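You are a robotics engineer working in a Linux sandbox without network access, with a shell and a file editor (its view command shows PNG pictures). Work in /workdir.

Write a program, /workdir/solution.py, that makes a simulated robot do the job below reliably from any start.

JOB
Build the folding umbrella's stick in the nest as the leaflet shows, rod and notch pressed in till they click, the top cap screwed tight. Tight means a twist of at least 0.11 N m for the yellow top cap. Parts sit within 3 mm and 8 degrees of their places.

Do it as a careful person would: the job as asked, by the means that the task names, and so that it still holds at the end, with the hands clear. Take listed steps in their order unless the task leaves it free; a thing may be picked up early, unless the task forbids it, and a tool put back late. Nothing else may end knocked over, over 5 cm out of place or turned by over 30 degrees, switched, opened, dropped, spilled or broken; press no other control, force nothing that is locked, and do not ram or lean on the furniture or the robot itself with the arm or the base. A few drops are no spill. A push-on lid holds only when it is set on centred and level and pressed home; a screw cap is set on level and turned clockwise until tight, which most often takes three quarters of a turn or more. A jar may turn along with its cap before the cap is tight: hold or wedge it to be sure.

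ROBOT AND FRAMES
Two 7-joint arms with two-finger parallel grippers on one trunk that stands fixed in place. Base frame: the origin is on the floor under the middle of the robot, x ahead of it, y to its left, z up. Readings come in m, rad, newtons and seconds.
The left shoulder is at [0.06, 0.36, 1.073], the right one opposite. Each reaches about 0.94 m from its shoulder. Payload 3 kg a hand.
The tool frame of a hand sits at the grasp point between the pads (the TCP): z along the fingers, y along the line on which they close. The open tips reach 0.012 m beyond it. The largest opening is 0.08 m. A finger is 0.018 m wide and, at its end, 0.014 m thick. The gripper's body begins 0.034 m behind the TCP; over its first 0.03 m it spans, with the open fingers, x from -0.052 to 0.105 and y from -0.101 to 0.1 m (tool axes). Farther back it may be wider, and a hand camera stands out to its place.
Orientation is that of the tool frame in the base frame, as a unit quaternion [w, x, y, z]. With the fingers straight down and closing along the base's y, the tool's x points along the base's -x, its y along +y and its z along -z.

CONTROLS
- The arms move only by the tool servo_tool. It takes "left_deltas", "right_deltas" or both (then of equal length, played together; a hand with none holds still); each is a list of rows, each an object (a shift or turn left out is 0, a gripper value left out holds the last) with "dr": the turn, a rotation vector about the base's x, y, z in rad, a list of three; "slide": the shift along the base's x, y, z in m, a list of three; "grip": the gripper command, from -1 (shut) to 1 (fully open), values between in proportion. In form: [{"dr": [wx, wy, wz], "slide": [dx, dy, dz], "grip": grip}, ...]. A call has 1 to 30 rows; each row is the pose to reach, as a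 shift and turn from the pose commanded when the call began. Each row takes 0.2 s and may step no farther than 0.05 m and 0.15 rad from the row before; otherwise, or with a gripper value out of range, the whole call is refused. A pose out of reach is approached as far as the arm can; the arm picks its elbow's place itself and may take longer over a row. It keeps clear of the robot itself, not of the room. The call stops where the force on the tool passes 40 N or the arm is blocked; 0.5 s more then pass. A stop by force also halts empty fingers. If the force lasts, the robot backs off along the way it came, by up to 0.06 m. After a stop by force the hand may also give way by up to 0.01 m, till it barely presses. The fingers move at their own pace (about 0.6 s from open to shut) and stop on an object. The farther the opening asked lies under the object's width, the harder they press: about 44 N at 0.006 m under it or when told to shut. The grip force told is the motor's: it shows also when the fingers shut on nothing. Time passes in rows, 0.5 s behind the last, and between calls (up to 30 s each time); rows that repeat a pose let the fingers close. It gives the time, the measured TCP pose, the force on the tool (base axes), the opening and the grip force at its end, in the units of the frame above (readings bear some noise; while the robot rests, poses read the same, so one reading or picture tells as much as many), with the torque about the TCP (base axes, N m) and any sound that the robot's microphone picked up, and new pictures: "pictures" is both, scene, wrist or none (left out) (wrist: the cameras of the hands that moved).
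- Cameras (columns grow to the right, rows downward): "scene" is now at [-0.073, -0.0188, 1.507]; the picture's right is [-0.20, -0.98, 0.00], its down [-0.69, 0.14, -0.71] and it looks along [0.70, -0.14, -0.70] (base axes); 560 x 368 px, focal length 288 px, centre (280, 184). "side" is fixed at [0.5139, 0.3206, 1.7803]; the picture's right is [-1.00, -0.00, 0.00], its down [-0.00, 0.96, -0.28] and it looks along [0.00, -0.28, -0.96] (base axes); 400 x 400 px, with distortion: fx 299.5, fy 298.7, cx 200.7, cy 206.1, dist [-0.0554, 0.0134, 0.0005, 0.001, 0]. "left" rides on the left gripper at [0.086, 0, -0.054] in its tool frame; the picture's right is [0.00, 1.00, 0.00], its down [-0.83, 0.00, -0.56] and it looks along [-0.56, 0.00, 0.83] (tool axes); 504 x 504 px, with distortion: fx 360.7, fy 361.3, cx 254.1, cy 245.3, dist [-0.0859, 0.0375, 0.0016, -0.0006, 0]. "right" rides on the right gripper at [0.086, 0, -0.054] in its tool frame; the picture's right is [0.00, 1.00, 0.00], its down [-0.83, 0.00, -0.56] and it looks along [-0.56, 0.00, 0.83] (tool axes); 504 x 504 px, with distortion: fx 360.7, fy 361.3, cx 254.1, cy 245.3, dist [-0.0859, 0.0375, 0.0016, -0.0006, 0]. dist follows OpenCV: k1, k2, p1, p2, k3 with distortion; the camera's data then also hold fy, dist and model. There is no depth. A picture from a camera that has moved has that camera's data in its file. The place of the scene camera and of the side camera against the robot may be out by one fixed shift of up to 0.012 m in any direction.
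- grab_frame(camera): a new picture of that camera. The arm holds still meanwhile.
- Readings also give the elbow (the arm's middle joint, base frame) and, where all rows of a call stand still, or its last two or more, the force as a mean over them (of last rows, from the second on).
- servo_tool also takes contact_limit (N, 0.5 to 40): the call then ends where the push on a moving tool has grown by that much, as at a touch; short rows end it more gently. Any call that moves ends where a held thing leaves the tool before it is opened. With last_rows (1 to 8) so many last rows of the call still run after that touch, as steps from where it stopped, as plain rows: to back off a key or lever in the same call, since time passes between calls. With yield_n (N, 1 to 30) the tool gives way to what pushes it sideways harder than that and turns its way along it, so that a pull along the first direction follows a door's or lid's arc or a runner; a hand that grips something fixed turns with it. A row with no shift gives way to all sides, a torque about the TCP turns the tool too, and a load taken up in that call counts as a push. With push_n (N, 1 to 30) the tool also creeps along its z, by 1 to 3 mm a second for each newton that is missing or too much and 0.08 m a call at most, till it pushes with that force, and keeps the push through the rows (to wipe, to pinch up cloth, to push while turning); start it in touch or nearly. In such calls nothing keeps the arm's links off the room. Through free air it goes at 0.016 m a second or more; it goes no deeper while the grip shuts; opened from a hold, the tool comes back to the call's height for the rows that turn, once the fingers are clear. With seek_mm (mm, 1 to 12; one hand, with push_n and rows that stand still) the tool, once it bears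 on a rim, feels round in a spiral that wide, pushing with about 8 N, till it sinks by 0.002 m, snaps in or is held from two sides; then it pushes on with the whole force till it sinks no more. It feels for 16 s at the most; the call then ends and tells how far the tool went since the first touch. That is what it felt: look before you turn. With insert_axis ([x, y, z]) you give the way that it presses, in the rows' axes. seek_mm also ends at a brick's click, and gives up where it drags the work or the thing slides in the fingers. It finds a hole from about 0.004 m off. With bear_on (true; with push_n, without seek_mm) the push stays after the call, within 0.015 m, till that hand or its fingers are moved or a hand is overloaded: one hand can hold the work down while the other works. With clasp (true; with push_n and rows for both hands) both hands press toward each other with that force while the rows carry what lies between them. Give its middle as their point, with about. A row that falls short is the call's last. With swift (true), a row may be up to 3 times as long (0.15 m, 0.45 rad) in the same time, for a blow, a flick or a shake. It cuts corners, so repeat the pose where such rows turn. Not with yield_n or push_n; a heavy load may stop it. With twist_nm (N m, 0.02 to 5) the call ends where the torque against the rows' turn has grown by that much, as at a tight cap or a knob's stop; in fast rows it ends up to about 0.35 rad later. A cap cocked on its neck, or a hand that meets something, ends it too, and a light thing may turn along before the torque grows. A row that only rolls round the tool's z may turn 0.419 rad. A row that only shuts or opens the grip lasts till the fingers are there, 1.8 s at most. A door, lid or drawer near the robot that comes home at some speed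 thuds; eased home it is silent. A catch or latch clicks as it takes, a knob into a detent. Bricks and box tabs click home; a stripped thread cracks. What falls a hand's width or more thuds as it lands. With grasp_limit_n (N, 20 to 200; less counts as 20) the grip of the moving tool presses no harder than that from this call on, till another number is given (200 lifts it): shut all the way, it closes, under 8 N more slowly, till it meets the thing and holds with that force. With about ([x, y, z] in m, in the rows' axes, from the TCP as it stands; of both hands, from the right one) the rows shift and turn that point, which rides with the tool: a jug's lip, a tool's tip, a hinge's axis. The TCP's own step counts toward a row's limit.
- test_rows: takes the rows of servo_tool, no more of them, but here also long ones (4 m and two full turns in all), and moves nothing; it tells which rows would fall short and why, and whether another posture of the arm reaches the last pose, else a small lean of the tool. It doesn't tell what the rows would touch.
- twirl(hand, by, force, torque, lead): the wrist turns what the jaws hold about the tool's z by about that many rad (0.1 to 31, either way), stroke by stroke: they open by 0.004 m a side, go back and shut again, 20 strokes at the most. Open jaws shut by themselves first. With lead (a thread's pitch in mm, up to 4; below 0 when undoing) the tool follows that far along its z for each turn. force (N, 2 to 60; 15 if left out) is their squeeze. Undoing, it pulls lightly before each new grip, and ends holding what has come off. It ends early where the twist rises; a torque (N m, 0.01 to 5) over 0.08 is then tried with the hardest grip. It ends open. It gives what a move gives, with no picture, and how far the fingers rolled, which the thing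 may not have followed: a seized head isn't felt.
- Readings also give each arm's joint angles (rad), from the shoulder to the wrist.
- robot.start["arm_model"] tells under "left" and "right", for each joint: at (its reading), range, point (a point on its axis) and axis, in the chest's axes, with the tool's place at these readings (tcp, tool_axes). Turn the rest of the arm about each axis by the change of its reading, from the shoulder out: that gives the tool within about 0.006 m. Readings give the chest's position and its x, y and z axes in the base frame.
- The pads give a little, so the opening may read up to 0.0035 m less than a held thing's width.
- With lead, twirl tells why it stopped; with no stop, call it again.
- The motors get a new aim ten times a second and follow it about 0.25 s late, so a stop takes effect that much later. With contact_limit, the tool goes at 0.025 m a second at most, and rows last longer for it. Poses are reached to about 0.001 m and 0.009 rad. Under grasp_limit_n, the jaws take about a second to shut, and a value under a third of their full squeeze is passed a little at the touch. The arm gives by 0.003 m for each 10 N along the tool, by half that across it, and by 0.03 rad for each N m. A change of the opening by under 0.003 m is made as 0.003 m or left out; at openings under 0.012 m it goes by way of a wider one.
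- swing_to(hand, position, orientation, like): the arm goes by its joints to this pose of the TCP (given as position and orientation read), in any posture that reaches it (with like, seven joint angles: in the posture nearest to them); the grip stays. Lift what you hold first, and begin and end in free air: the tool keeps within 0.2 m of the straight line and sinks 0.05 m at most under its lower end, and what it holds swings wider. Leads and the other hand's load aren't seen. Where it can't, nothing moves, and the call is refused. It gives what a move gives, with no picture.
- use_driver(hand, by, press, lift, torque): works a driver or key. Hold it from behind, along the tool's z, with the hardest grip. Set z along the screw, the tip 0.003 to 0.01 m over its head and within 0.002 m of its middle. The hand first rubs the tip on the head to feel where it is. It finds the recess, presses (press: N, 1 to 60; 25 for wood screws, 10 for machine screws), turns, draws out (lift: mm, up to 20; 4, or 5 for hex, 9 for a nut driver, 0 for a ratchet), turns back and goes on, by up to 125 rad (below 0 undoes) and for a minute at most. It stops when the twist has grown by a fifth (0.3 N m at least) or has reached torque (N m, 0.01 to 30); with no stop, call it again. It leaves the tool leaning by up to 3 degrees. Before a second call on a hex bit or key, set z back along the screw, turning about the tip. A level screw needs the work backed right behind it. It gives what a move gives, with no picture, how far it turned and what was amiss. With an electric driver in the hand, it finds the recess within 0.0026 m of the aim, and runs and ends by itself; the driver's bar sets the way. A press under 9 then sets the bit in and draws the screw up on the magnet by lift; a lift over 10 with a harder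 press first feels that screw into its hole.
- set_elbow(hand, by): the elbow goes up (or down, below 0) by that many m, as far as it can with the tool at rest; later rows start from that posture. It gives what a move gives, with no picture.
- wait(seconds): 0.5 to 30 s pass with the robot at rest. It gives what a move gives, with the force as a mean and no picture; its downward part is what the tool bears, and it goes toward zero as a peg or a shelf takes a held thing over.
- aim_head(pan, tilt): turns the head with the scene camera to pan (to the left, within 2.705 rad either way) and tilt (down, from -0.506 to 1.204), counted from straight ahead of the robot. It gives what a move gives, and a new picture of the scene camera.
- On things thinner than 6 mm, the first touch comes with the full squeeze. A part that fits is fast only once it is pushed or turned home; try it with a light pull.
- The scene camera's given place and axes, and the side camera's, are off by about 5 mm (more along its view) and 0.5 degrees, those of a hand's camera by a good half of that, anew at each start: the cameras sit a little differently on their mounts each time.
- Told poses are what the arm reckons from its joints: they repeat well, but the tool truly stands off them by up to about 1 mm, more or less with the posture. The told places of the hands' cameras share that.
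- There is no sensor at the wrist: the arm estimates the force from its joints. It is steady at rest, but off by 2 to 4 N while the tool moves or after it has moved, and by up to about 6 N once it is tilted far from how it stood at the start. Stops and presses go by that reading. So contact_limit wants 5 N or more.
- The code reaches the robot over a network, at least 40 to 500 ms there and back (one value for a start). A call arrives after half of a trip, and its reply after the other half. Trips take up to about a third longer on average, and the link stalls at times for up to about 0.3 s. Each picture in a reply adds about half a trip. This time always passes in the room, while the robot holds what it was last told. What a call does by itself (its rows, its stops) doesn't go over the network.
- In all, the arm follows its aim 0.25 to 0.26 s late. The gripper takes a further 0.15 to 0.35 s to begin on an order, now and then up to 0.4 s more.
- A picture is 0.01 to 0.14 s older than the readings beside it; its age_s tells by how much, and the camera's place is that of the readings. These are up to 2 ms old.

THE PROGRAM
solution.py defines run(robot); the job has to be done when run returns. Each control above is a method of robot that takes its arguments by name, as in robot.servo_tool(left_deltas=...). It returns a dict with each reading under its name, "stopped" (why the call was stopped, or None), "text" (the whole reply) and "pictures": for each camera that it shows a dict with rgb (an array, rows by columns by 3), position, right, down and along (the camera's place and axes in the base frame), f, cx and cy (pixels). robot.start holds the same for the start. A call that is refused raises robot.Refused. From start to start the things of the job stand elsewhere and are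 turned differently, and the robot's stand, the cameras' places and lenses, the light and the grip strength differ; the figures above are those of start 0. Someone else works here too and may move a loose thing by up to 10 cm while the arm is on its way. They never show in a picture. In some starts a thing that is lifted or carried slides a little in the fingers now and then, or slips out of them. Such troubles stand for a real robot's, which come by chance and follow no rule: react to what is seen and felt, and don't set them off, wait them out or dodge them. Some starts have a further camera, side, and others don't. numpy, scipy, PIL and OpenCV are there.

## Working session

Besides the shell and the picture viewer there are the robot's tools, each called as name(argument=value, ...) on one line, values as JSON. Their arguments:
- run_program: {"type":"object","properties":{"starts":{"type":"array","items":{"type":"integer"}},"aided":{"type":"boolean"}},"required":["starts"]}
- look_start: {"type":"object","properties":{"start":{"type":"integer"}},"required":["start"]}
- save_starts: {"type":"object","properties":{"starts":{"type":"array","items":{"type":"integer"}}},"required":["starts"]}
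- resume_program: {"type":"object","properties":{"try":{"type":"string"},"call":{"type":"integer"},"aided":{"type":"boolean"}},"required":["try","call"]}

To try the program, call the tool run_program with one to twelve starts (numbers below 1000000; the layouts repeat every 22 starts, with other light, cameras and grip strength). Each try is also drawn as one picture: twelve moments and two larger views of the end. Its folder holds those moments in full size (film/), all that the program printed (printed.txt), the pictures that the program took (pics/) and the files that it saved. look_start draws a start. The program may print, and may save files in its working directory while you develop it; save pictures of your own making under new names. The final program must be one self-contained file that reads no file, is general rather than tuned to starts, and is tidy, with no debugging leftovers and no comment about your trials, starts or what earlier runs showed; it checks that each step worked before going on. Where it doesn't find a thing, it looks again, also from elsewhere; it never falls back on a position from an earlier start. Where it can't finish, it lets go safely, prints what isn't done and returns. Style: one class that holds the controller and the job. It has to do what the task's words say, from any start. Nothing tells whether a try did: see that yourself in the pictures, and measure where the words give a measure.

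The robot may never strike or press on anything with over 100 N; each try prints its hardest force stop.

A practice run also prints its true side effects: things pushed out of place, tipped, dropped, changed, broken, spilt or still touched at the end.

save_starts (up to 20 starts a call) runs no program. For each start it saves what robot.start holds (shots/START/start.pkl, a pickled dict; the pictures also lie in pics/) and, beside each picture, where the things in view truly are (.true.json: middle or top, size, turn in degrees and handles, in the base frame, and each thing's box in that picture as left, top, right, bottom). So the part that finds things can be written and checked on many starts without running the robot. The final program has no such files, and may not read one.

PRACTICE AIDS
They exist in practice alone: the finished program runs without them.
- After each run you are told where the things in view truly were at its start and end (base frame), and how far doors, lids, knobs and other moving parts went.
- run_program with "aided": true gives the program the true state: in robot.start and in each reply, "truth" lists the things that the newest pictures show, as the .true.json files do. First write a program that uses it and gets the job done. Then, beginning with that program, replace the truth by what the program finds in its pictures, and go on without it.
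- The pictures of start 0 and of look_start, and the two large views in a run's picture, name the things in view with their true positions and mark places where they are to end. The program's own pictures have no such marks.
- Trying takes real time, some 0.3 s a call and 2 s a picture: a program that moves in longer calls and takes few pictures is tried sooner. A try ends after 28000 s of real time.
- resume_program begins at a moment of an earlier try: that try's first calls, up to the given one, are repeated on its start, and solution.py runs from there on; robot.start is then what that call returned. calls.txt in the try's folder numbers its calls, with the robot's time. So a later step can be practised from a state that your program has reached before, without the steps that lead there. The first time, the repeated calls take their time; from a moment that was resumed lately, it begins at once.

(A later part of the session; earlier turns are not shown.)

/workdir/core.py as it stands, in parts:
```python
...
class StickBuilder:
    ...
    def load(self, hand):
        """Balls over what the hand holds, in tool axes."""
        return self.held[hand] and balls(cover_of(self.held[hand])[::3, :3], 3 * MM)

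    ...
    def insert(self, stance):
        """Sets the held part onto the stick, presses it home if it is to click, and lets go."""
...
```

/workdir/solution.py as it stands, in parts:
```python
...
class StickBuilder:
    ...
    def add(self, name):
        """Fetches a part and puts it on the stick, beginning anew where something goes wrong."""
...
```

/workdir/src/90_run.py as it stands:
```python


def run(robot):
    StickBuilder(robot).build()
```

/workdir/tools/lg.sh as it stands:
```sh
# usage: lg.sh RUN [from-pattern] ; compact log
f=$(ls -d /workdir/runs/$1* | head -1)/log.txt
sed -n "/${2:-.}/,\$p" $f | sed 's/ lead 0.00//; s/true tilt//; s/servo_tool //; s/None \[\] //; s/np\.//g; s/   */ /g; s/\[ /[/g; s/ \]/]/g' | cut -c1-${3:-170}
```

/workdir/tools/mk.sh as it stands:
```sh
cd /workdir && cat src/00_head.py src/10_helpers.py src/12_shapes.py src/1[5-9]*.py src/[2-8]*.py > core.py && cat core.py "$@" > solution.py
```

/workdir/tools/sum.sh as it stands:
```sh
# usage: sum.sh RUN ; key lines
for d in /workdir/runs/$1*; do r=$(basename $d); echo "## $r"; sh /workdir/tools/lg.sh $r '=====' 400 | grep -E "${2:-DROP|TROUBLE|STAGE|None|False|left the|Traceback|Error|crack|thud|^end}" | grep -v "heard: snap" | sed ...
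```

View /workdir/v/a.png

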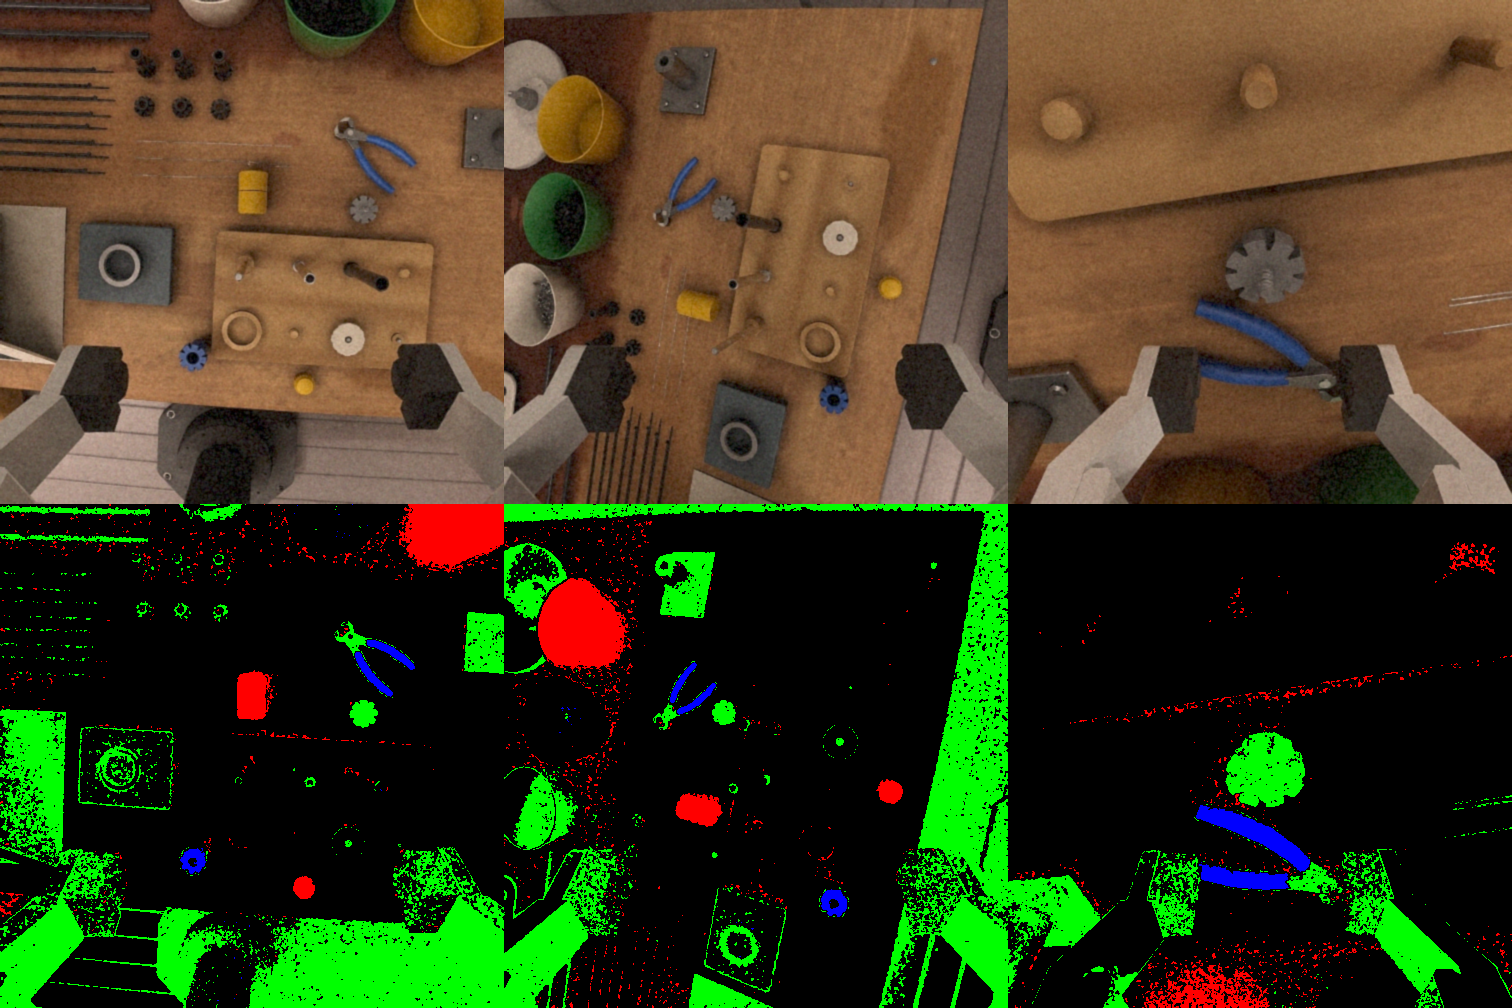

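run_program(starts=[22,24,571,505,510,535], aided=true)

```text
start 22: the program ran to its end; ended at 719 s after 310 calls; force stops 0; side effects: none; picture: runs/039_start22/film.png
truly, at the start (base frame, m): yellow handle middle [0.574, -0.312, 0.743], turned 71.0 degrees; silver tube middle [0.76, -0.156, 0.784], turned -95.0 degrees; black tube middle [0.754, -0.215, 0.787], turned -95.0 degrees; blue runner middle [0.692, -0.278, 0.75], turned -107.0 degrees; white rosette middle [0.677, -0.209, 0.744], turned -95.0 degrees; thin inner rod middle [0.765, -0.096, 0.792], turned -95.0 degrees; grey notch middle [0.729, -0.353, 0.735], turned -63.0 degrees; yellow top cap middle [0.563, -0.159, 0.728], turned 45.0 degrees; handle nest middle [0.72, 0.03, 0.736], turned -90.0 degrees; stick leaflet middle [0.689, 0.355, 0.853], turned -84.0 degrees
truly, at the end (base frame, m): yellow handle middle [0.72, 0.03, 0.761], turned 99.0 degrees; silver tube middle [0.72, 0.03, 0.836], turned -73.0 degrees; black tube middle [0.721, 0.03, 0.846], turned -73.0 degrees; blue runner middle [0.72, 0.03, 0.815], turned -73.0 degrees; white rosette middle [0.72, 0.029, 0.911], turned -149.0 degrees; grey notch middle [0.721, 0.029, 0.906], turned -17.0 degrees; yellow top cap middle [0.721, 0.029, 0.921], turned 10.0 degrees; stick leaflet middle [0.689, 0.355, 0.853], turned -84.0 degrees
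truly, parts that move: stretcher turns from 0 (shut) to 165 (open) degrees: 0 at the start, 0 to 0 on the way, 0 at the end; stretcher turns from 0 (shut) to 165 (open) degrees: 0 at the start, 0 to 0 on the way, 0 at the end; stretcher turns from 0 (shut) to 165 (open) degrees: 0 at the start, 0 to 0 on the way, 0 at the end; stretcher turns from 0 (shut) to 165 (open) degrees: 0 at the start, 0 to 0 on the way, 0 at the end; handle of the blue end nippers turns from 0 (shut) to 15 (open) degrees: 15 at the start, 15 to 15 on the way, 15 at the end; spare end of the long tie wire turns from -130 (shut) to 130 (open) degrees: 0 at the start, 0 to 0 on the way, 0 at the end; spare end of the long tie wire turns from -130 (shut) to 130 (open) degrees: 0 at the start, 0 to 0 on the way, 0 at the end; spare end of the long tie wire turns from -130 (shut) to 130 (open) degrees: 0 at the start, 0 to 0 on the way, 0 at the end
The stick is built and its cap is tight.

start 24: the program ran to its end; ended at 977 s after 397 calls; force stops 0; side effects: none; picture: runs/039_start24/film.png
truly, at the start (base frame, m): yellow handle middle [0.759, -0.063, 0.736], turned -88.0 degrees; silver tube middle [0.68, -0.12, 0.784], turned -90.0 degrees; black tube middle [0.68, -0.18, 0.787], turned -90.0 degrees; blue runner middle [0.573, -0.008, 0.738], turned 60.0 degrees; white rosette middle [0.602, -0.18, 0.744], turned -90.0 degrees; thin inner rod middle [0.68, -0.06, 0.792], turned -90.0 degrees; grey notch middle [0.748, -0.189, 0.735], turned 30.0 degrees; yellow top cap middle [0.54, -0.137, 0.728], turned -70.0 degrees; stick leaflet middle [0.635, 0.371, 0.853], turned -90.0 degrees; handle nest middle [0.67, 0.08, 0.736], turned -90.0 degrees; stretcher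 middle [0.778, 0.239, 0.721], turned to 0.0 degrees (shut 0.0, open 165.0); stretcher middle [0.796, 0.235, 0.721], turned to 0.0 degrees (shut 0.0, open 165.0); stretcher middle [0.812, 0.231, 0.721], turned to 0.0 degrees (shut 0.0, open 165.0); stretcher middle [0.83, 0.239, 0.721], turned to 0.0 degrees (shut 0.0, open 165.0); stretcher middle [0.846, 0.235, 0.721], turned to 0.0 degrees (shut 0.0, open 165.0); umbrella rib middle [0.775, 0.383, 0.721], turned -90.0 degrees
truly, at the end (base frame, m): yellow handle middle [0.67, 0.079, 0.761], turned -21.0 degrees; silver tube middle [0.67, 0.079, 0.836], turned -83.0 degrees; black tube middle [0.669, 0.079, 0.846], turned -83.0 degrees; blue runner middle [0.669, 0.079, 0.815], turned 133.0 degrees; white rosette middle [0.668, 0.078, 0.911], turned -112.0 degrees; thin inner rod middle [0.67, 0.079, 0.822], turned -90.0 degrees; grey notch middle [0.669, 0.079, 0.906], turned 93.0 degrees; yellow top cap middle [0.669, 0.079, 0.921], turned -45.0 degrees; stick leaflet middle [0.635, 0.371, 0.853], turned -90.0 degrees
truly, parts that move: stretcher turns from 0 (shut) to 165 (open) degrees: 0 at the start, 0 to 0 on the way, 0 at the end; stretcher turns from 0 (shut) to 165 (open) degrees: 0 at the start, 0 to 0 on the way, 0 at the end; stretcher turns from 0 (shut) to 165 (open) degrees: 0 at the start, 0 to 0 on the way, 0 at the end; stretcher turns from 0 (shut) to 165 (open) degrees: 0 at the start, 0 to 0 on the way, 0 at the end; stretcher turns from 0 (shut) to 165 (open) degrees: 0 at the start, 0 to 0 on the way, 0 at the end; handle of the blue end nippers turns from 0 (shut) to 15 (open) degrees: 15 at the start, 15 to 15 on the way, 15 at the end; desk fan vanes turns from 0 (shut) to 180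 (open) degrees: 0 at the start, 0 to 0 on the way, 0 at the end; spare end of the long tie wire turns from -130 (shut) to 130 (open) degrees: 0 at the start, 0 to 0 on the way, 0 at the end
The stick is built and its cap is tight.

start 571: the program ran to its end; ended at 833 s after 368 calls; force stops 0; side effects: none; picture: runs/039_start571/film.png
truly, at the start (base frame, m): yellow handle middle [0.779, 0.086, 0.743], turned -77.0 degrees; silver tube middle [0.73, -0.02, 0.784], turned -90.0 degrees; black tube middle [0.73, -0.08, 0.787], turned -90.0 degrees; blue runner middle [0.593, -0.186, 0.738], turned -91.0 degrees; white rosette middle [0.652, -0.08, 0.744], turned -90.0 degrees; thin inner rod middle [0.73, 0.04, 0.792], turned -90.0 degrees; grey notch middle [0.593, 0.059, 0.735], turned 39.0 degrees; yellow top cap middle [0.785, -0.124, 0.728], turned -19.0 degrees; stick parts board middle [0.69, -0.05, 0.737], turned -90.0 degrees; handle nest middle [0.72, 0.18, 0.736], turned -90.0 degrees; stick leaflet middle [0.689, 0.478, 0.853], turned -96.0 degrees
truly, at the end (base frame, m): yellow handle middle [0.721, 0.18, 0.761], turned -19.0 degrees; silver tube middle [0.721, 0.179, 0.836], turned 18.0 degrees; black tube middle [0.721, 0.179, 0.846], turned -18.0 degrees; blue runner middle [0.721, 0.179, 0.815], turned -18.0 degrees; white rosette middle [0.721, 0.179, 0.911], turned -105.0 degrees; thin inner rod middle [0.721, 0.18, 0.822], turned -15.0 degrees; grey notch middle [0.721, 0.18, 0.906], turned -5.0 degrees; yellow top cap middle [0.721, 0.18, 0.921], turned -11.0 degrees; stick leaflet middle [0.689, 0.478, 0.853], turned -96.0 degrees
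truly, parts that move: handle of the blue end nippers turns from 0 (shut) to 15 (open) degrees: 15 at the start, 15 to 15 on the way, 15 at the end; stretcher turns from 0 (shut) to 165 (open) degrees: 0 at the start, 0 to 0 on the way, 0 at the end; stretcher turns from 0 (shut) to 165 (open) degrees: 0 at the start, 0 to 0 on the way, 0 at the end; stretcher turns from 0 (shut) to 165 (open) degrees: 0 at the start, 0 to 0 on the way, 0 at the end; stretcher turns from 0 (shut) to 165 (open) degrees: 0 at the start, 0 to 0 on the way, 0 at the end; stretcher turns from 0 (shut) to 165 (open) degrees: 0 at the start, 0 to 0 on the way, 0 at the end; long tie wire turns from -130 (shut) to 130 (open) degrees: 0 at the start, 0 to 0 on the way, 0 at the end; long tie wire turns from -130 (shut) to 130 (open) degrees: 0 at the start, 0 to 0 on the way, 0 at the end
The stick is built and its cap is tight.

start 505: the program ran to its end; ended at 1004 s after 397 calls; force stops 0; side effects: none; picture: runs/039_start505/film.png
truly, at the start (base frame, m): yellow handle middle [0.779, 0.086, 0.743], turned -77.0 degrees; silver tube middle [0.73, -0.02, 0.784], turned -90.0 degrees; black tube middle [0.73, -0.08, 0.787], turned -90.0 degrees; blue runner middle [0.593, -0.186, 0.738], turned -91.0 degrees; white rosette middle [0.652, -0.08, 0.744], turned -90.0 degrees; thin inner rod middle [0.73, 0.04, 0.792], turned -90.0 degrees; grey notch middle [0.593, 0.059, 0.735], turned 39.0 degrees; yellow top cap middle [0.785, -0.124, 0.728], turned -19.0 degrees; stick leaflet middle [0.689, 0.478, 0.853], turned -96.0 degrees; handle nest middle [0.72, 0.18, 0.736], turned -90.0 degrees; stick parts board middle [0.69, -0.05, 0.737], turned -90.0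 degrees; stretcher middle [0.828, 0.339, 0.721], turned to 0.0 degrees (shut 0.0, open 165.0); stretcher middle [0.846, 0.335, 0.721], turned to 0.0 degrees (shut 0.0, open 165.0); stretcher middle [0.862, 0.331, 0.721], turned to 0.0 degrees (shut 0.0, open 165.0); stretcher middle [0.88, 0.339, 0.721], turned to 0.0 degrees (shut 0.0, open 165.0); handle of the blue end nippers middle [0.854, -0.093, 0.725], turned to 15.0 degrees (shut 0.0, open 15.0)
truly, at the end (base frame, m): yellow handle middle [0.721, 0.18, 0.761], turned -9.0 degrees; silver tube middle [0.721, 0.18, 0.836], turned 19.0 degrees; black tube middle [0.721, 0.18, 0.846], turned -16.0 degrees; blue runner middle [0.722, 0.18, 0.816], turned 33.0 degrees; white rosette middle [0.722, 0.179, 0.911], turned -103.0 degrees; grey notch middle [0.721, 0.18, 0.906], turned -10.0 degrees; yellow top cap middle [0.721, 0.18, 0.921], turned -4.0 degrees; stick leaflet middle [0.689, 0.478, 0.853], turned -96.0 degrees
truly, parts that move: stretcher turns from 0 (shut) to 165 (open) degrees: 0 at the start, 0 to 0 on the way, 0 at the end; stretcher turns from 0 (shut) to 165 (open) degrees: 0 at the start, 0 to 0 on the way, 0 at the end; stretcher turns from 0 (shut) to 165 (open) degrees: 0 at the start, 0 to 0 on the way, 0 at the end; stretcher turns from 0 (shut) to 165 (open) degrees: 0 at the start, 0 to 0 on the way, 0 at the end; handle of the blue end nippers turns from 0 (shut) to 15 (open) degrees: 15 at the start, 15 to 15 on the way, 15 at the end; stretcher turns from 0 (shut) to 165 (open) degrees: 0 at the start, 0 to 0 on the way, 0 at the end; long tie wire turns from -130 (shut) to 130 (open) degrees: 0 at the start, 0 to 0 on the way, 0 at the end; long tie wire turns from -130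 (shut) to 130 (open) degrees: 0 at the start, 0 to 0 on the way, 0 at the end
Trying again: the notch is no longer where it was.
The stick is built and its cap is tight.

start 510: the program ran to its end; ended at 1014 s after 403 calls; force stops 0; side effects: none; picture: runs/039_start510/film.png
truly, at the start (base frame, m): yellow handle middle [0.794, -0.01, 0.743], turned -28.0 degrees; silver tube middle [0.723, -0.011, 0.784], turned -89.0 degrees; black tube middle [0.724, -0.071, 0.787], turned -89.0 degrees; blue runner middle [0.663, -0.185, 0.733], turned 91.0 degrees; white rosette middle [0.646, -0.072, 0.744], turned -89.0 degrees; thin inner rod middle [0.722, 0.049, 0.792], turned -89.0 degrees; grey notch middle [0.641, 0.118, 0.732], turned 109.0 degrees; yellow top cap middle [0.567, -0.045, 0.728], turned -26.0 degrees; handle nest middle [0.72, 0.18, 0.736], turned -90.0 degrees; stick parts board middle [0.683, -0.041, 0.737], turned -89.0 degrees; stick leaflet middle [0.681, 0.5, 0.853], turned -88.0 degrees; stretcher middle [0.828, 0.339, 0.721], turned to 0.0 degrees (shut 0.0, open 165.0); stretcher middle [0.846, 0.335, 0.721], turned to 0.0 degrees (shut 0.0, open 165.0); stretcher middle [0.862, 0.331, 0.721], turned to 0.0 degrees (shut 0.0, open 165.0); stretcher middle [0.88, 0.339, 0.721], turned to 0.0 degrees (shut 0.0, open 165.0); single notch middle [0.905, 0.17, 0.726], turned -90.0 degrees
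truly, at the end (base frame, m): yellow handle middle [0.72, 0.179, 0.761], turned 23.0 degrees; silver tube middle [0.72, 0.179, 0.836], turned -78.0 degrees; black tube middle [0.72, 0.179, 0.846], turned -114.0 degrees; blue runner middle [0.719, 0.179, 0.816], turned -141.0 degrees; white rosette middle [0.719, 0.179, 0.911], turned -37.0 degrees; grey notch middle [0.72, 0.179, 0.906], turned -126.0 degrees; yellow top cap middle [0.72, 0.179, 0.921], turned 54.0 degrees; stick leaflet middle [0.681, 0.5, 0.853], turned -88.0 degrees
truly, parts that move: stretcher turns from 0 (shut) to 165 (open) degrees: 0 at the start, 0 to 0 on the way, 0 at the end; stretcher turns from 0 (shut) to 165 (open) degrees: 0 at the start, 0 to 0 on the way, 0 at the end; stretcher turns from 0 (shut) to 165 (open) degrees: 0 at the start, 0 to 0 on the way, 0 at the end; stretcher turns from 0 (shut) to 165 (open) degrees: 0 at the start, 0 to 0 on the way, 0 at the end; handle of the blue end nippers turns from 0 (shut) to 15 (open) degrees: 15 at the start, 15 to 15 on the way, 15 at the end; stretcher turns from 0 (shut) to 165 (open) degrees: 0 at the start, 0 to 0 on the way, 0 at the end; spare end of the long tie wire turns from -130 (shut) to 130 (open) degrees: 0 at the start, 0 to 0 on the way, 0 at the end; spare end of the long tie wire turns from -130 (shut) to 130 (open) degrees: 0 at the start, 0 to 0 on the way, 0 at the end
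The stick is built and its cap is tight.

start 535: the program ran to its end; ended at 892 s after 344 calls; force stops 0; side effects: none; picture: runs/039_start535/film.png
truly, at the start (base frame, m): yellow handle middle [0.794, -0.074, 0.743], turned -58.0 degrees; silver tube middle [0.736, -0.085, 0.784], turned -91.0 degrees; black tube middle [0.734, -0.145, 0.787], turned -91.0 degrees; blue runner middle [0.742, 0.03, 0.738], turned -98.0 degrees; white rosette middle [0.656, -0.143, 0.744], turned -91.0 degrees; thin inner rod middle [0.737, -0.025, 0.792], turned -91.0 degrees; grey notch middle [0.609, -0.066, 0.736], turned 142.0 degrees; yellow top cap middle [0.716, -0.234, 0.74], turned 147.0 degrees; stick parts board middle [0.695, -0.114, 0.737], turned -91.0 degrees; handle nest middle [0.72, 0.13, 0.736], turned -90.0 degrees; stick leaflet middle [0.693, 0.47, 0.853], turned -89.0 degrees; handle of the blue end nippers middle [0.854, -0.143, 0.725], turned to 15.0 degrees (shut 0.0, open 15.0); blue end nippers middle [0.872, -0.15, 0.725], turned -118.0 degrees; stretcher middle [0.828, 0.289, 0.721], turned to 0.0 degrees (shut 0.0, open 165.0)
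truly, at the end (base frame, m): yellow handle middle [0.72, 0.13, 0.761], turned -19.0 degrees; silver tube middle [0.72, 0.13, 0.836], turned -70.0 degrees; black tube middle [0.719, 0.13, 0.846], turned -70.0 degrees; blue runner middle [0.719, 0.13, 0.815], turned -71.0 degrees; white rosette middle [0.719, 0.129, 0.911], turned -84.0 degrees; thin inner rod middle [0.72, 0.13, 0.822], turned -77.0 degrees; grey notch middle [0.719, 0.13, 0.906], turned 119.0 degrees; yellow top cap middle [0.719, 0.13, 0.921], turned 120.0 degrees; stick leaflet middle [0.693, 0.47, 0.853], turned -89.0 degrees
truly, parts that move: handle of the blue end nippers turns from 0 (shut) to 15 (open) degrees: 15 at the start, 15 to 15 on the way, 15 at the end; stretcher turns from 0 (shut) to 165 (open) degrees: 0 at the start, 0 to 0 on the way, 0 at the end; stretcher turns from 0 (shut) to 165 (open) degrees: 0 at the start, 0 to 0 on the way, 0 at the end; stretcher turns from 0 (shut) to 165 (open) degrees: 0 at the start, 0 to 0 on the way, 0 at the end; stretcher turns from 0 (shut) to 165 (open) degrees: 0 at the start, 0 to 0 on the way, 0 at the end; stretcher turns from 0 (shut) to 165 (open) degrees: 0 at the start, 0 to 0 on the way, 0 at the end; stretcher turns from 0 (shut) to 165 (open) degrees: 0 at the start, 0 to 0 on the way, 0 at the end; spare end of the long tie wire turns from -130 (shut) to 130 (open) degrees: 0 at the start, 0 to 0 on the way, 0 at the end
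Trying again: the handle is no longer where it was.
The stick is built and its cap is tight.
```

```bash
cd /workdir; cat > tools/offs.py <<'EOF'
import sys,pickle,glob,numpy as np
sys.path.insert(0,'/workdir')
N=['yellow handle','black tube','blue runner','grey notch','white rosette','yellow top cap']
for r in sorted(glob.glob('/workdir/runs/'+sys.argv[1])):
    fs=sorted(glob.glob(r+'/shot_*confirm*'))
    if len(fs)<8: continue
    out=[]
    for f in fs[-2:]:
        T=pickle.load(open(f,'rb'))['T']
        if 'handle nest' not in T: continue
        c=np.array(T['handle nest']['centre'][:2])
        out.append(' '.join('%2d,%2d'%tuple(np.round(1000*(np.array(T[n]['centre'][:2])-c)))+' |' for n in N))
    print(r[-12:],'   ||   '.join(out))
EOF
python3 tools/offs.py '0[23]*'; sh tools/sum.sh 039 | cut -c1-150
```

```text
s/020_start0  0, 0 | -1, 1 | -1, 0 | -1, 1 | -1, 0 | -157,-189 |   ||   -1, 0 | -1, 0 | -1, 0 | -1, 0 | -1, 0 | -1, 0 |
/024_start13  1, 0 |  1, 0 |  1, 1 |  1, 0 |  2, 1 | -146,-130 |   ||    0, 0 |  1, 1 |  1, 1 |  1, 1 |  1, 1 |  1, 1 |
/024_start16  0, 0 |  0, 0 | -1, 0 |  0, 0 | -1, 0 | -122,-204 |   ||    0, 0 |  1, 0 |  0, 1 |  1, 0 |  0, 0 |  1, 0 |
s/025_start1  0,-1 |  1,-1 |  1,-1 |  1,-1 |  2, 0 | 83,-249 |   ||    0,-1 |  1, 0 |  1,-1 |  1, 0 |  2, 0 |  1, 0 |
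/025_start15  1, 0 |  1, 0 |  1, 0 |  1, 0 |  0, 0 | 21,-66 |   ||    1, 0 |  1, 0 |  1,-1 |  1, 0 |  0, 0 |  1, 0 |
s/025_start3  0, 1 |  0, 0 | -1, 0 |  0, 1 |  0, 1 | 17,-101 |   ||    0, 1 |  0, 1 |  1, 1 |  0, 1 |  0, 1 |  0, 1 |
s/025_start6  0,-1 | -1, 0 |  0, 0 |  0, 0 | -1, 0 | 73,-205 |   ||    0,-1 | -1, 0 |  0, 0 | -1, 0 | -1, 0 | -1, 0 |
/026_start14  1,-1 |  1,-1 |  2,-1 |  1,-1 |  2, 0 |  1, 0 |   ||    0,-1 |  0,-1 |  0,-1 | -1,-1 | -1, 0 | -1,-1 |
s/026_start2  1, 0 |  1, 1 |  1, 1 |  1, 1 |  1, 1 |  1, 1 |   ||    0, 1 |  1, 1 |  0, 1 |  1, 1 |  1, 0 |  1, 1 |
s/026_start4  0, 0 |  0, 0 |  0, 0 |  0, 1 |  1, 1 |  0, 1 |   ||    0, 0 |  0, 0 |  0, 0 |  0, 0 | -1, 1 |  0, 0 |
s/026_start9  1, 0 |  1, 0 |  2, 0 |  1,-1 |  2, 0 |  1,-1 |   ||    0, 0 |  0, 0 |  1, 0 |  0, 0 |  0, 1 |  0, 0 |
/030_start12 -1, 0 | -1,-1 | -1,-1 | -1, 0 | -1, 0 | -1, 0 |   ||    0, 0 |  0, 0 |  0,-1 |  0,-1 |  0, 0 |  0,-1 |
/030_start17  1, 0 |  1, 0 |  1, 0 |  1, 0 |  1, 0 |  1, 0 |   ||    1, 0 |  1, 0 |  1, 0 |  2, 0 |  2, 0 |  2, 0 |
/030_start19  1, 0 |  0, 0 |  1, 0 |  1, 0 |  1, 0 |  1, 0 |   ||    0, 0 |  0, 0 |  0, 1 |  1, 0 |  0, 1 |  1, 0 |
/030_start20  0, 0 |  0, 1 | -1, 1 | -1, 1 |  0, 1 | -1, 1 |   ||    0, 0 | -1, 1 | -1, 1 |  0, 1 |  0, 1 |  0, 1 |
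s/030_start5  0, 1 |  1, 1 |  0, 1 |  1, 0 |  1, 1 |  1, 0 |   ||    0, 0 |  0, 0 |  0, 0 | -1, 0 | -1, 0 | -1, 0 |
s/030_start7 -1, 0 | -1, 0 | -1, 0 | -1, 0 | -1, 1 | -1, 0 |   ||   -1, 0 | -1, 0 | -1, 0 | -1, 0 | -1, 1 | -1, 0 |
s/031_start0  0,-1 |  0,-1 | -1,-1 |  0,-1 |  0,-1 |  0,-1 |   ||    0,-1 |  0,-1 |  0,-1 |  0,-1 |  1, 0 |  0,-1 |
/031_start18  0, 0 |  0, 1 |  1, 1 |  0, 1 |  0, 1 |  0, 1 |   ||    0, 0 |  1, 0 |  0, 0 |  1,-1 |  1, 0 |  1,-1 |
/031_start20 -1, 0 | -1, 0 | -1, 0 | -1, 0 | -1, 1 | -1, 0 |   ||    0, 0 |  0, 0 | -1, 0 |  0, 0 |  0, 0 | -1, 0 |
/031_start21  0, 0 | -1, 0 |  0, 0 | -1, 0 |  0, 0 | -1, 0 |   ||    0, 0 |  0, 0 |  0, 0 |  0,-1 |  0,-1 |  0,-1 |
/039_start22  0,-1 |  0,-1 |  0,-1 |  0,-1 |  0,-1 |  0, 0 |   ||    0, 0 |  1, 0 |  0, 0 |  1,-1 |  0,-1 |  1,-1 |
/039_start24  0,-1 | -1,-1 | -1,-1 | -1,-1 | -1,-1 | -1,-1 |   ||    0,-1 | -1,-1 | -1,-1 | -1,-1 | -2,-2 | -1,-1 |
039_start505  0, 0 |  1,-1 |  1,-1 |  1,-1 |  1,-1 |  1,-1 |   ||    1, 0 |  1, 0 |  2, 0 |  1, 0 |  2,-1 |  1, 0 |
039_start510 -1, 0 | -1, 0 | -1, 0 | -1, 0 | -1,-1 | -1, 0 |   ||    0,-1 |  0,-1 | -1,-1 |  0,-1 | -1,-1 |  0,-1 |
039_start535  0, 0 |  0, 1 |  1, 0 |  0, 1 |  1, 0 |  1, 1 |   ||    0, 0 | -1, 0 | -1, 0 | -1, 0 | -1,-1 | -1, 0 |
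039_start571  0, 0 |  0, 0 |  0, 0 |  1, 0 |  1, 0 |  1, 0 |   ||    1, 0 |  1,-1 |  1,-1 |  1, 0 |  1,-1 |  1, 0 |
## 039_start22
286 668 . twirl left the twist at the wrist rose to the torque asked for [] [721.1 29.1 927.8] F [1.6 0.3 1.4] open 38.3
end ['handle', 'rod', 'silver tube', 'black tube', 'runner', 'notch', 'rosette', 'cap'] real 799s
## 039_start24
 30 69 plan right STAGE cost 2.49 (0.24,0.40) lean 90 foot [-39. 0. 3.5] to [532.76 88. 762.21] tilt 15 23s
370 924 . twirl left the twist at the wrist rose to the torque asked for [] [668.2 80.9 925.7] F [0.1 -1.1 -0.8] open 38.3
end ['handle', 'rod', 'silver tube', 'black tube', 'runner', 'notch', 'rosette', 'cap'] real 985s
## 039_start505
194 429 TROUBLE the notch is no longer where it was 
196 432 inspect None
end ['handle', 'rod', 'silver tube', 'black tube', 'runner', 'notch', 'rosette', 'cap'] real 970s
## 039_start510
 27 63 plan right STAGE cost 5.77 (5.26,0.21) lean 5 foot [-2.61 0. 33.39] to [587.69 176. 753.65] tilt 0 323s
208 462 plan left STAGE cost 7.15 (0.16,0.19) lean 135 foot [-9.9 0. -6.4] to [586.26 148.99 738.14] tilt 90 4s
376 962 . twirl left the twist at the wrist rose to the torque asked for [] [718.8 184.4 926.9] F [-0.1 1.6 -2.6] open 38.4
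end ['handle', 'rod', 'silver tube', 'black tube', 'runner', 'notch', 'rosette', 'cap'] real 1232s
## 039_start535
 27 64 plan right STAGE cost 1.61 (1.44,0.17) lean 0 foot [0. 0. 33.5] to [588. 64. 754.66] tilt 0 226s
 33 106 TROUBLE the handle is no longer where it was 
316 833 . twirl left the twist at the wrist rose to the torque asked for [] [721. 131.3 927.4] F [1.6 -0.5 -1.] open 38.0
end ['handle', 'rod', 'silver tube', 'black tube', 'runner', 'notch', 'rosette', 'cap'] real 1071s
## 039_start571
end ['handle', 'rod', 'silver tube', 'black tube', 'runner', 'notch', 'rosette', 'cap'] real 917s
```

```bash
cd /workdir; python3 - <<'EOF'
def rd(r):
    L=[l.split() for l in open(f'runs/{r}/calls.txt')]
    t=[0]+[float(l[1]) for l in L]
    return [(l[3][:2]+'%.1f'%(t[i+1]-t[i])) for i,l in enumerate(L)]
a,b=rd('032_start22'),rd('039_start22')
for i in range(0,310,22):
    print(i+1,' '.join(a[i:i+22])); print(i+1,' '.join(b[i:i+22])); print()
EOF
sh tools/lg.sh 039_start22 . 60 | grep "pick\|insert\|screw_cap\|turn_tight" | tr '\n' ';'; sh tools/lg.sh 039_start505 '===== add notch' 170 | head -14;  sh tools/lg.sh 039_start535 '===== add handle' 170 | head -14
```

```text
1 se1.3 se1.4 sw1.5 se1.0 sw1.8 se0.8 sw2.3 se1.6 sw2.1 se1.0 sw2.1 sw1.9 se0.8 sw3.3 sw0.9 se0.8 sw1.7 se0.8 sw14.2 se0.8 sw2.6 se0.8
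1 se1.4 se1.4 sw1.5 se1.0 sw1.8 se0.8 sw1.7 se0.8 sw2.3 se1.0 sw2.1 sw1.8 se0.8 sw3.4 sw0.9 se0.8 sw1.9 se0.7 sw15.8 se0.8 sw2.8 se0.8

23 se3.5 sw2.1 se0.8 se1.4 se2.0 se1.2 se1.8 sw1.9 sw1.9 sw1.8 se2.2 se1.1 sw3.4 sw2.6 se0.8 se1.7 se1.0 se1.9 se1.4 se1.6 se0.8 sw3.6
23 se4.0 sw2.1 se0.8 se1.2 se2.0 se1.7 se1.8 sw1.9 sw1.9 sw1.8 se2.2 se1.1 sw3.7 sw2.5 se0.8 se2.3 se1.0 se1.6 se1.8 se1.5 se0.8 sw4.3

45 sw2.6 se1.4 sw1.5 sw0.9 se0.8 se1.1 se2.0 se1.4 se1.8 sw1.1 se2.2 se1.1 sw4.6 sw1.9 sw1.6 sw1.4 se0.8 se1.8 se1.0 se2.0 se1.2 se1.2
45 sw2.5 se1.4 sw1.6 sw1.0 se0.8 se1.4 se2.0 se1.4 se1.8 sw1.3 se2.2 se1.0 sw5.7 sw1.9 sw1.7 sw1.4 se0.8 se1.9 se1.0 se2.0 se1.2 se1.2

67 se1.2 se1.8 se1.6 se0.8 sw3.3 sw2.4 sw1.9 sw1.8 se1.5 sw1.2 sw2.0 se1.5 se1.2 se2.0 se1.4 se1.8 sw1.7 se2.3 se1.0 sw3.7 sw2.2 se0.8
67 se1.2 se1.4 se1.4 se1.6 se0.8 sw4.7 sw1.6 sw1.9 sw2.0 se1.0 sw1.1 sw1.4 se0.8 se1.2 se2.0 se1.4 se1.8 sw1.6 se2.2 se1.1 sw2.9 sw2.3

89 se1.8 se1.0 se5.1 se1.4 se1.6 se0.8 sw3.6 sw2.2 sw2.1 se1.5 sw1.1 sw1.5 se0.7 se1.2 se2.0 se1.4 se1.8 sw1.8 se2.2 se1.8 sw3.0 sw2.3
89 se0.8 se2.2 se1.0 se5.0 se1.4 se1.6 se0.8 sw3.1 sw2.1 sw2.2 se1.5 sw1.0 sw2.3 se1.5 se1.2 se2.0 se1.4 se1.8 sw2.0 se2.2 se1.1 sw3.0

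111 se0.8 se1.8 se0.8 se1.9 se1.0 se5.0 se1.2 se1.6 se0.8 sw3.0 sw2.2 sw1.4 sw2.2 se0.8 sw3.3 sw2.5 se0.8 se3.7 sw3.3 se0.8 se1.4 se1.9
111 sw2.2 se0.8 se2.3 se1.0 se4.9 se1.2 se1.6 se0.8 sw3.1 sw2.2 sw1.3 sw2.3 se0.8 sw3.2 sw2.6 se0.8 se3.3 sw3.0 se0.8 se1.2 se2.0 se1.4

133 se1.4 se1.8 sw2.5 se2.2 se1.0 sw2.9 sw2.2 se0.8 se2.0 se1.0 se3.5 se1.4 se1.6 se0.8 sw1.9 sw2.2 sw2.1 sw1.3 sw2.5 se0.8 sw2.6 se0.8
133 se1.8 sw2.6 se2.2 se1.0 sw2.8 sw2.3 se0.8 se2.3 se1.0 se3.6 se1.4 se1.6 se0.8 sw2.0 sw2.1 sw2.2 sw1.1 sw2.5 se0.8 sw2.6 se0.9 se3.2

155 se2.8 sw3.7 se0.8 se1.2 se2.0 se1.4 se1.8 sw2.8 se3.0 se1.0 sw3.2 sw2.3 sw1.3 se0.8 se1.8 se0.8 se1.9 se1.0 se1.4 se1.2 se1.2 se1.2
155 sw3.8 se0.8 se1.1 se2.0 se1.4 se1.8 sw2.1 se2.3 se1.0 sw3.3 sw2.5 se0.8 se2.4 se1.0 se1.4 se1.2 se1.2 se1.2 se1.4 se1.2 se1.6 se0.8

177 se1.6 se1.6 se0.7 sw2.8 sw2.4 sw2.3 se1.4 sw1.4 sw2.1 se0.8 se1.4 se2.0 se1.9 se1.7 sw1.5 sw2.6 se2.2 se1.0 sw2.8 sw2.2 se0.7 se1.8
177 sw3.9 sw2.4 se1.4 sw1.3 sw2.1 se0.8 se1.2 se2.0 se1.9 se1.8 sw1.4 sw2.6 se3.0 se1.0 sw2.7 sw2.2 se1.5 se2.1 se1.0 se1.6 se1.2 se1.6

199 se1.0 se1.6 se1.2 se1.6 se0.8 sw2.8 sw2.2 sw1.4 sw1.6 sw1.5 sw1.0 se0.8 sw3.4 sw2.7 sw1.5 se0.8 se3.3 sw1.8 sw3.7 se0.8 se1.3 se2.1
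199 se0.8 sw3.2 sw2.2 sw1.7 sw1.6 sw1.7 sw1.2 se0.8 sw3.5 sw2.7 sw1.5 se0.8 se3.6 sw1.8 sw1.8 se0.8 se1.2 se2.0 se1.6 se1.8 sw2.0 sw1.8

221 se1.4 se1.8 sw2.5 sw1.8 se2.2 se1.1 sw3.1 sw2.3 sw1.4 se0.7 se1.9 se1.0 se1.2 se1.6 se1.6 se0.8 sw9.7 sw2.3 sw2.4 se1.4 sw2.4 sw2.0
221 se2.3 se1.0 sw2.6 sw2.2 sw2.3 sw1.1 sw1.0 se0.8 se1.9 se0.8 se2.3 se1.0 se1.2 se1.8 se1.6 se0.8 sw11.5 sw2.3 sw2.2 sw1.3 se1.3 sw2.7

243 sw2.1 sw1.1 se0.8 se1.1 se1.8 se1.4 se1.4 sw2.0 sw2.5 se1.5 se1.2 se2.0 tw8.1 se3.9 tw7.8 se4.0 tw8.1 se4.0 tw7.8 se4.0 tw8.2 se4.0
243 sw2.1 sw2.1 sw1.0 se0.8 se1.2 se1.8 se1.3 se1.4 sw2.1 sw1.8 se0.8 se1.1 se2.0 tw8.1 se4.0 tw7.8 se4.0 tw8.1 se4.0 tw7.8 se4.0 tw8.1

265 tw8.2 se4.0 tw8.1 se4.0 tw8.0 se4.0 tw8.1 se4.0 tw7.8 se4.0 tw8.1 se4.0 tw8.1 se4.0 tw7.9 se4.0 tw8.1 se4.0 tw8.1 se4.0 tw8.0 se4.0
265 se4.0 tw8.1 se4.0 tw8.1 se4.0 tw8.0 se4.0 tw8.1 se4.0 tw7.8 se4.0 tw8.1 se4.0 tw8.1 se4.0 tw7.8 se4.0 tw8.1 se4.0 tw8.1 se4.0 tw16.2

287 se1.8 se1.0 se4.0 se1.4 se4.0 se2.0 se1.1 se3.9 se1.3 se1.0 se1.4 se1.4 se1.2 se1.4 sw2.6 sw2.4 sw2.4 sw2.4 sw1.1 se0.8 sw3.0 sw2.5
287 se2.2 se1.8 se1.7 se3.6 se1.4 se4.0 se2.0 se0.9 se4.0 se1.4 se1.0 se1.4 se1.2 se1.2 se1.4 sw2.9 sw2.5 sw2.5 sw2.5 se0.8 sw3.3 sw2.4

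309 sw2.2 sw2.1
309 sw2.5 sw2.0

 22 46 pick handle; 29 60 insert; 43 85 pick rod; 53 103 insert; 71 133 pick silver tube; 83 154 insert; 95 176 pick black tube;106 197 insert;126 236 pick runner;133 250 insert;153 286 pick notch;160 300 insert;176 326 pick rosette;186 344 insert;210 388 pick cap;218 403 insert;236 431 ===== screw_cap real 427s;249 463 turn_tight;177 387 ===== add notch real 330s
190 418 inspect notch [592.95 58.78 720.38] tilt 0.1 s 0.48 lead 0.20 err [-0.06 -0.24 0.38] 0
190 418 plan left stick cost 0.28 (0.15,0.14) lean 0 foot [0. 0. 17.5] to [718.77 180.06 908.86] tilt 0 1s
190 418 pick notch
190 418 reach_for notch
194 429 fit notch [593.63 60.05 720.39] tilt 0.1 s 0.11 err [12.62 -37.97 0.39] 0 moved [0.68 1.27 0.01] off [0. 0.]
194 429 TROUBLE the notch is no longer where it was 
194 429 empty_hands
196 432 inspect None
196 432 overview_again
214 466 candidates notch [581.09 97.7 720.47] tilt 0.7 s 0.40 lead 0.15 err [0.03 -0.14 0.47] 0 notch [888.13 -64.12 737.8] tilt 159.9 s 0.27 lead 0.04 err [305.55 -167.0
222 491 inspect notch [581.14 97.56 720.46] tilt 0.6 s 0.47 lead 0.20 err [0.26 -0.34 0.46] 0
222 491 plan left stick cost 0.27 (0.14,0.14) lean 0 foot [0. 0. 17.5] to [718.77 180.06 908.86] tilt 0 1s
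222 491 pick notch
 19 33 ===== add handle real 54s
 27 64 inspect handle [794.85 -72.79 720.2] tilt 0.1 s 0.36 lead 0.19 err [-21.2 22.19 0.2] 0
 27 64 plan right STAGE cost 1.61 (1.44,0.17) lean 0 foot [0. 0. 33.5] to [588. 64. 754.66] tilt 0 226s
 27 64 pick handle
 27 64 reach_for handle
 33 106 fit handle [794.2 -72.64 720.18] tilt 0.1 s 0.07 err [-21.84 22.33 0.18] 0 moved [-0.65 0.14 -0.01] off [0. 0.]
 33 106 TROUBLE the handle is no longer where it was 
 33 106 empty_hands
 40 119 inspect handle [815.28 -95.3 720.25] tilt 0.3 s 0.67 lead 0.23 err [-0.61 -0.26 0.24] 0
 40 119 plan right stick cost 1.67 (0.41,0.78) lean 10 foot [-5.21 0. 33.04] to [720.01 130.39 771.61] tilt 0 63s
 40 119 pick handle
 40 119 reach_for handle
 43 153 fit handle [814.76 -95.02 720.41] tilt 0.3 s 0.58 err [-1.13 0.02 0.41] 0 moved [-0.52 0.28 0.16] off [0. 0.]
 45 157 . right [814.5 -94.6 753.9] F [1.1 0.4 2.8] open 42.2
```

```bash
cd /workdir; sh tools/lg.sh 039_start22 . 150 | grep -B3 -A1 "heard\|press True" | grep -v "^--" | head -30; grep -h "heard" runs/03[019]*/log.txt | sed 's/.*F \[/F [/' | awk '{print}' | tr '\n' ' ' | sed 's/  */ /g'
```

```text
 63 122 . right [720.1 31.3 880.5] F [-0.8 0.7 0.4] open 6.2
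 64 124 . right stopped in row 7 (right hand): the force on the tool changed by as much as was asked; the commanded pose now lies on the row's line, a
 64 124 lower True [720.37 31.64 764.14] F [-1.1 -0.1 1.6] err [0.44 0.87 1.14] 0
 67 128 . right None ['heard: snap'] [721. 32. 857.1] F [-3.5 -1. 18.4] open 6.2
 68 129 press True [720.86 32.22 762.94] F [-1.4 1.4 3.6] err [-0.19 1.21 0.94] 1
 68 129 let_go right
168 316 . right [718.9 31.8 920.6] F [-1.2 0.5 0.9] open 29.7
169 317 . right stopped in row 4 (right hand): the force on the tool changed by as much as was asked; the commanded pose now lies on the row's line, a
169 317 lower True [719.34 32.25 892.49] F [-0.6 -0.1 1.8] err [0.31 1.32 0.49] 1
172 321 . right None ['heard: snap'] [720. 32.7 908.] F [-1.8 -0.3 17.1] open 29.7
173 322 press True [718.88 32.41 891.29] F [-0.7 0.6 3.3] err [-0.1 0.52 0.29] 1
173 322 let_go right
F [-2.9 1.2 19.4] open 6.2 F [ 1.8 -3.8 17.5] open 29.8 F [ 0.2 0.2 17.1] open 6.5 F [-0.8 1.3 14.5] open 29.8 F [-3.3 -2. 15.7] open 6.3 F [-0.8 -0.1 14.8] open 29.7 F [ 0.8 -1.3 16.5] open 5.8 F [-3.4 1.7 18.5] open 29.5 F [-1.9 0.8 17. ] open 6.5 F [-1. 1.2 14.6] open 29.9 F [-3.7 2.6 17.5] open 6.3 F [-1.8 0.2 14.7] open 29.7 F [-1.5 -5. 15.6] open 6.0 F [-1.5 -2.1 20.9] open 29.5 F [-1.6 -1. 19.5] open 6.5 F [ 0.2 -1.6 17.4] open 29.9 F [-5.1 0.4 21.9] open 6.5 F [-4.9 -1. 18.6] open 29.8 F [-2.4 0.6 15.4] open 6.3 F [-0.6 0.4 14.7] open 29.7 F [-3.5 -1. 18.4] open 6.2 F [-1.8 -0.3 17.1] open 29.7 F [-2.4 -3.1 18.4] open 6.1 F [-2.9 -2.5 14.8] open 29.5 F [-3.4 0.1 16.2] open 6.2 F [-2.4 0.4 16.3] open 29.5 F [-0.3 -0.8 16.7] open 6.4 F [-1.1 1.3 14.7] open 29.6 F [-0.1 -0.5 18.9] open 6.5 F [ 0.2 0. 16.9] open 29.6 F [-1.8 0.2 19.5] open 6.4 F [-2.4 -2.2 16. ] open 29.5 
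```

```bash
cd /workdir; sh tools/mk.sh src/90_run.py; python3 - <<'EOF'
import ast,re,collections
src=open('solution.py').read(); tree=ast.parse(src)
words=collections.Counter(re.findall(r'[A-Za-z_]\w*',src))
defs=set()
for n in ast.walk(tree):
    if isinstance(n,(ast.FunctionDef,ast.ClassDef)): defs.add(n.name)
    if isinstance(n,ast.keyword) and n.arg: defs.add(n.arg)
    if isinstance(n,ast.Attribute) and isinstance(n.ctx,ast.Store): defs.add(n.attr)
    if isinstance(n,ast.Name) and isinstance(n.ctx,ast.Store): defs.add(n.id)
print('once:',sorted(d for d in defs if words[d]<2))
for f in ast.walk(tree):
    if isinstance(f,ast.FunctionDef):
        st={n.id for n in ast.walk(f) if isinstance(n,ast.Name) and isinstance(n.ctx,ast.Store)}|{a.arg for a in f.args.args}
        ld={n.id for n in ast.walk(f) if isinstance(n,ast.Name) and isinstance(n.ctx,ast.Load)}
        u=st-ld-{'_'}
        if u: print(f.name,u)
print([l for l in src.split('\n') if '#' in l and '---' not in l])
EOF
grep -n "open(\|truth\|print(" solution.py
```

```text
once: ['__init__', 'borderMode', 'compute_uv', 'default', 'grasp_limit_n', 'like', 'run', 'twist_nm']
arm_balls {'self'}
poses_within {'self'}
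sight_price {'self'}
['SAFE_HEIGHT = 0.99  # the hands stay above this till the bench has been seen', 'SPARE_OPENING = 0.010  # the fingers pass a part with this much more than its width', 'APPROACH = 0.05  # a hand takes its last look from this far over a part', 'HOVER = 0.014  # a part is lined up this far over the one that it goes onto', "CAP_GRIP = 0.014  # height of the turning hand's TCP over the cap's foot", "SKIRT_GRIP = 0.003  # the middle of the holding hand's pads is this far under the notch's foot", 'TWIRL_OPENING = 0.04  # the fingers open this far between strokes on the cap', "PITCH = 0.0008  # of the cap's thread", 'THREAD = 0.0032  # the cap comes down this far as it is screwed on', "SKIRT_WIDTH = 0.0196  # of the notch, where it is held against the cap's turning", 'TIGHT = 0.16  # the twist that the cap has to withstand, N m', 'CAP_SQUEEZE = 25  # N; with this the fingers slide round a tight cap before they can harm its thread', 'USUAL_LIGHT = 0.1  # the median of a well exposed picture, as a share of white', '# Boxes round the hand in tool axes: x, y and z from and to, then the room to keep round each.', "# A finger's y counts from the face of its pad.", "JOINT_LEVER = np.array([1.0, 1.0, 0.8, 0.8, 0.5, 0.5, 0.3])  # how much each joint's turn moves the hand", "# Ranges of redness, blueness and lightness, counted from those of the bench's wood.", '        limits[3, 0] = 0.52  # the arm is at full stretch here; the elbow is not to pass it', '        fore, bulge, tool = (-SIDE[hand] * axes[:, j] for j in (4, 5, 6))  # the left arm is mirrored', '                ways *= [1, 1, 0.4, 0.25, 0.25, 1]  # it lies flat, and is not to be taken for its shadow', '        # Fingertips that come down to the level on which the part lies feel for that level.', '        #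 A long part may slide along its axis unseen; by as much as it did, it touches the mouth early.']
1657:                print(f"Trying again: {trouble}.")
1683:            print("The stick is built and its cap is tight.")
1685:            print(f"Giving up: {trouble}. Not done: {', '.join(name for name in PARTS if name not in self.done)}.")
```

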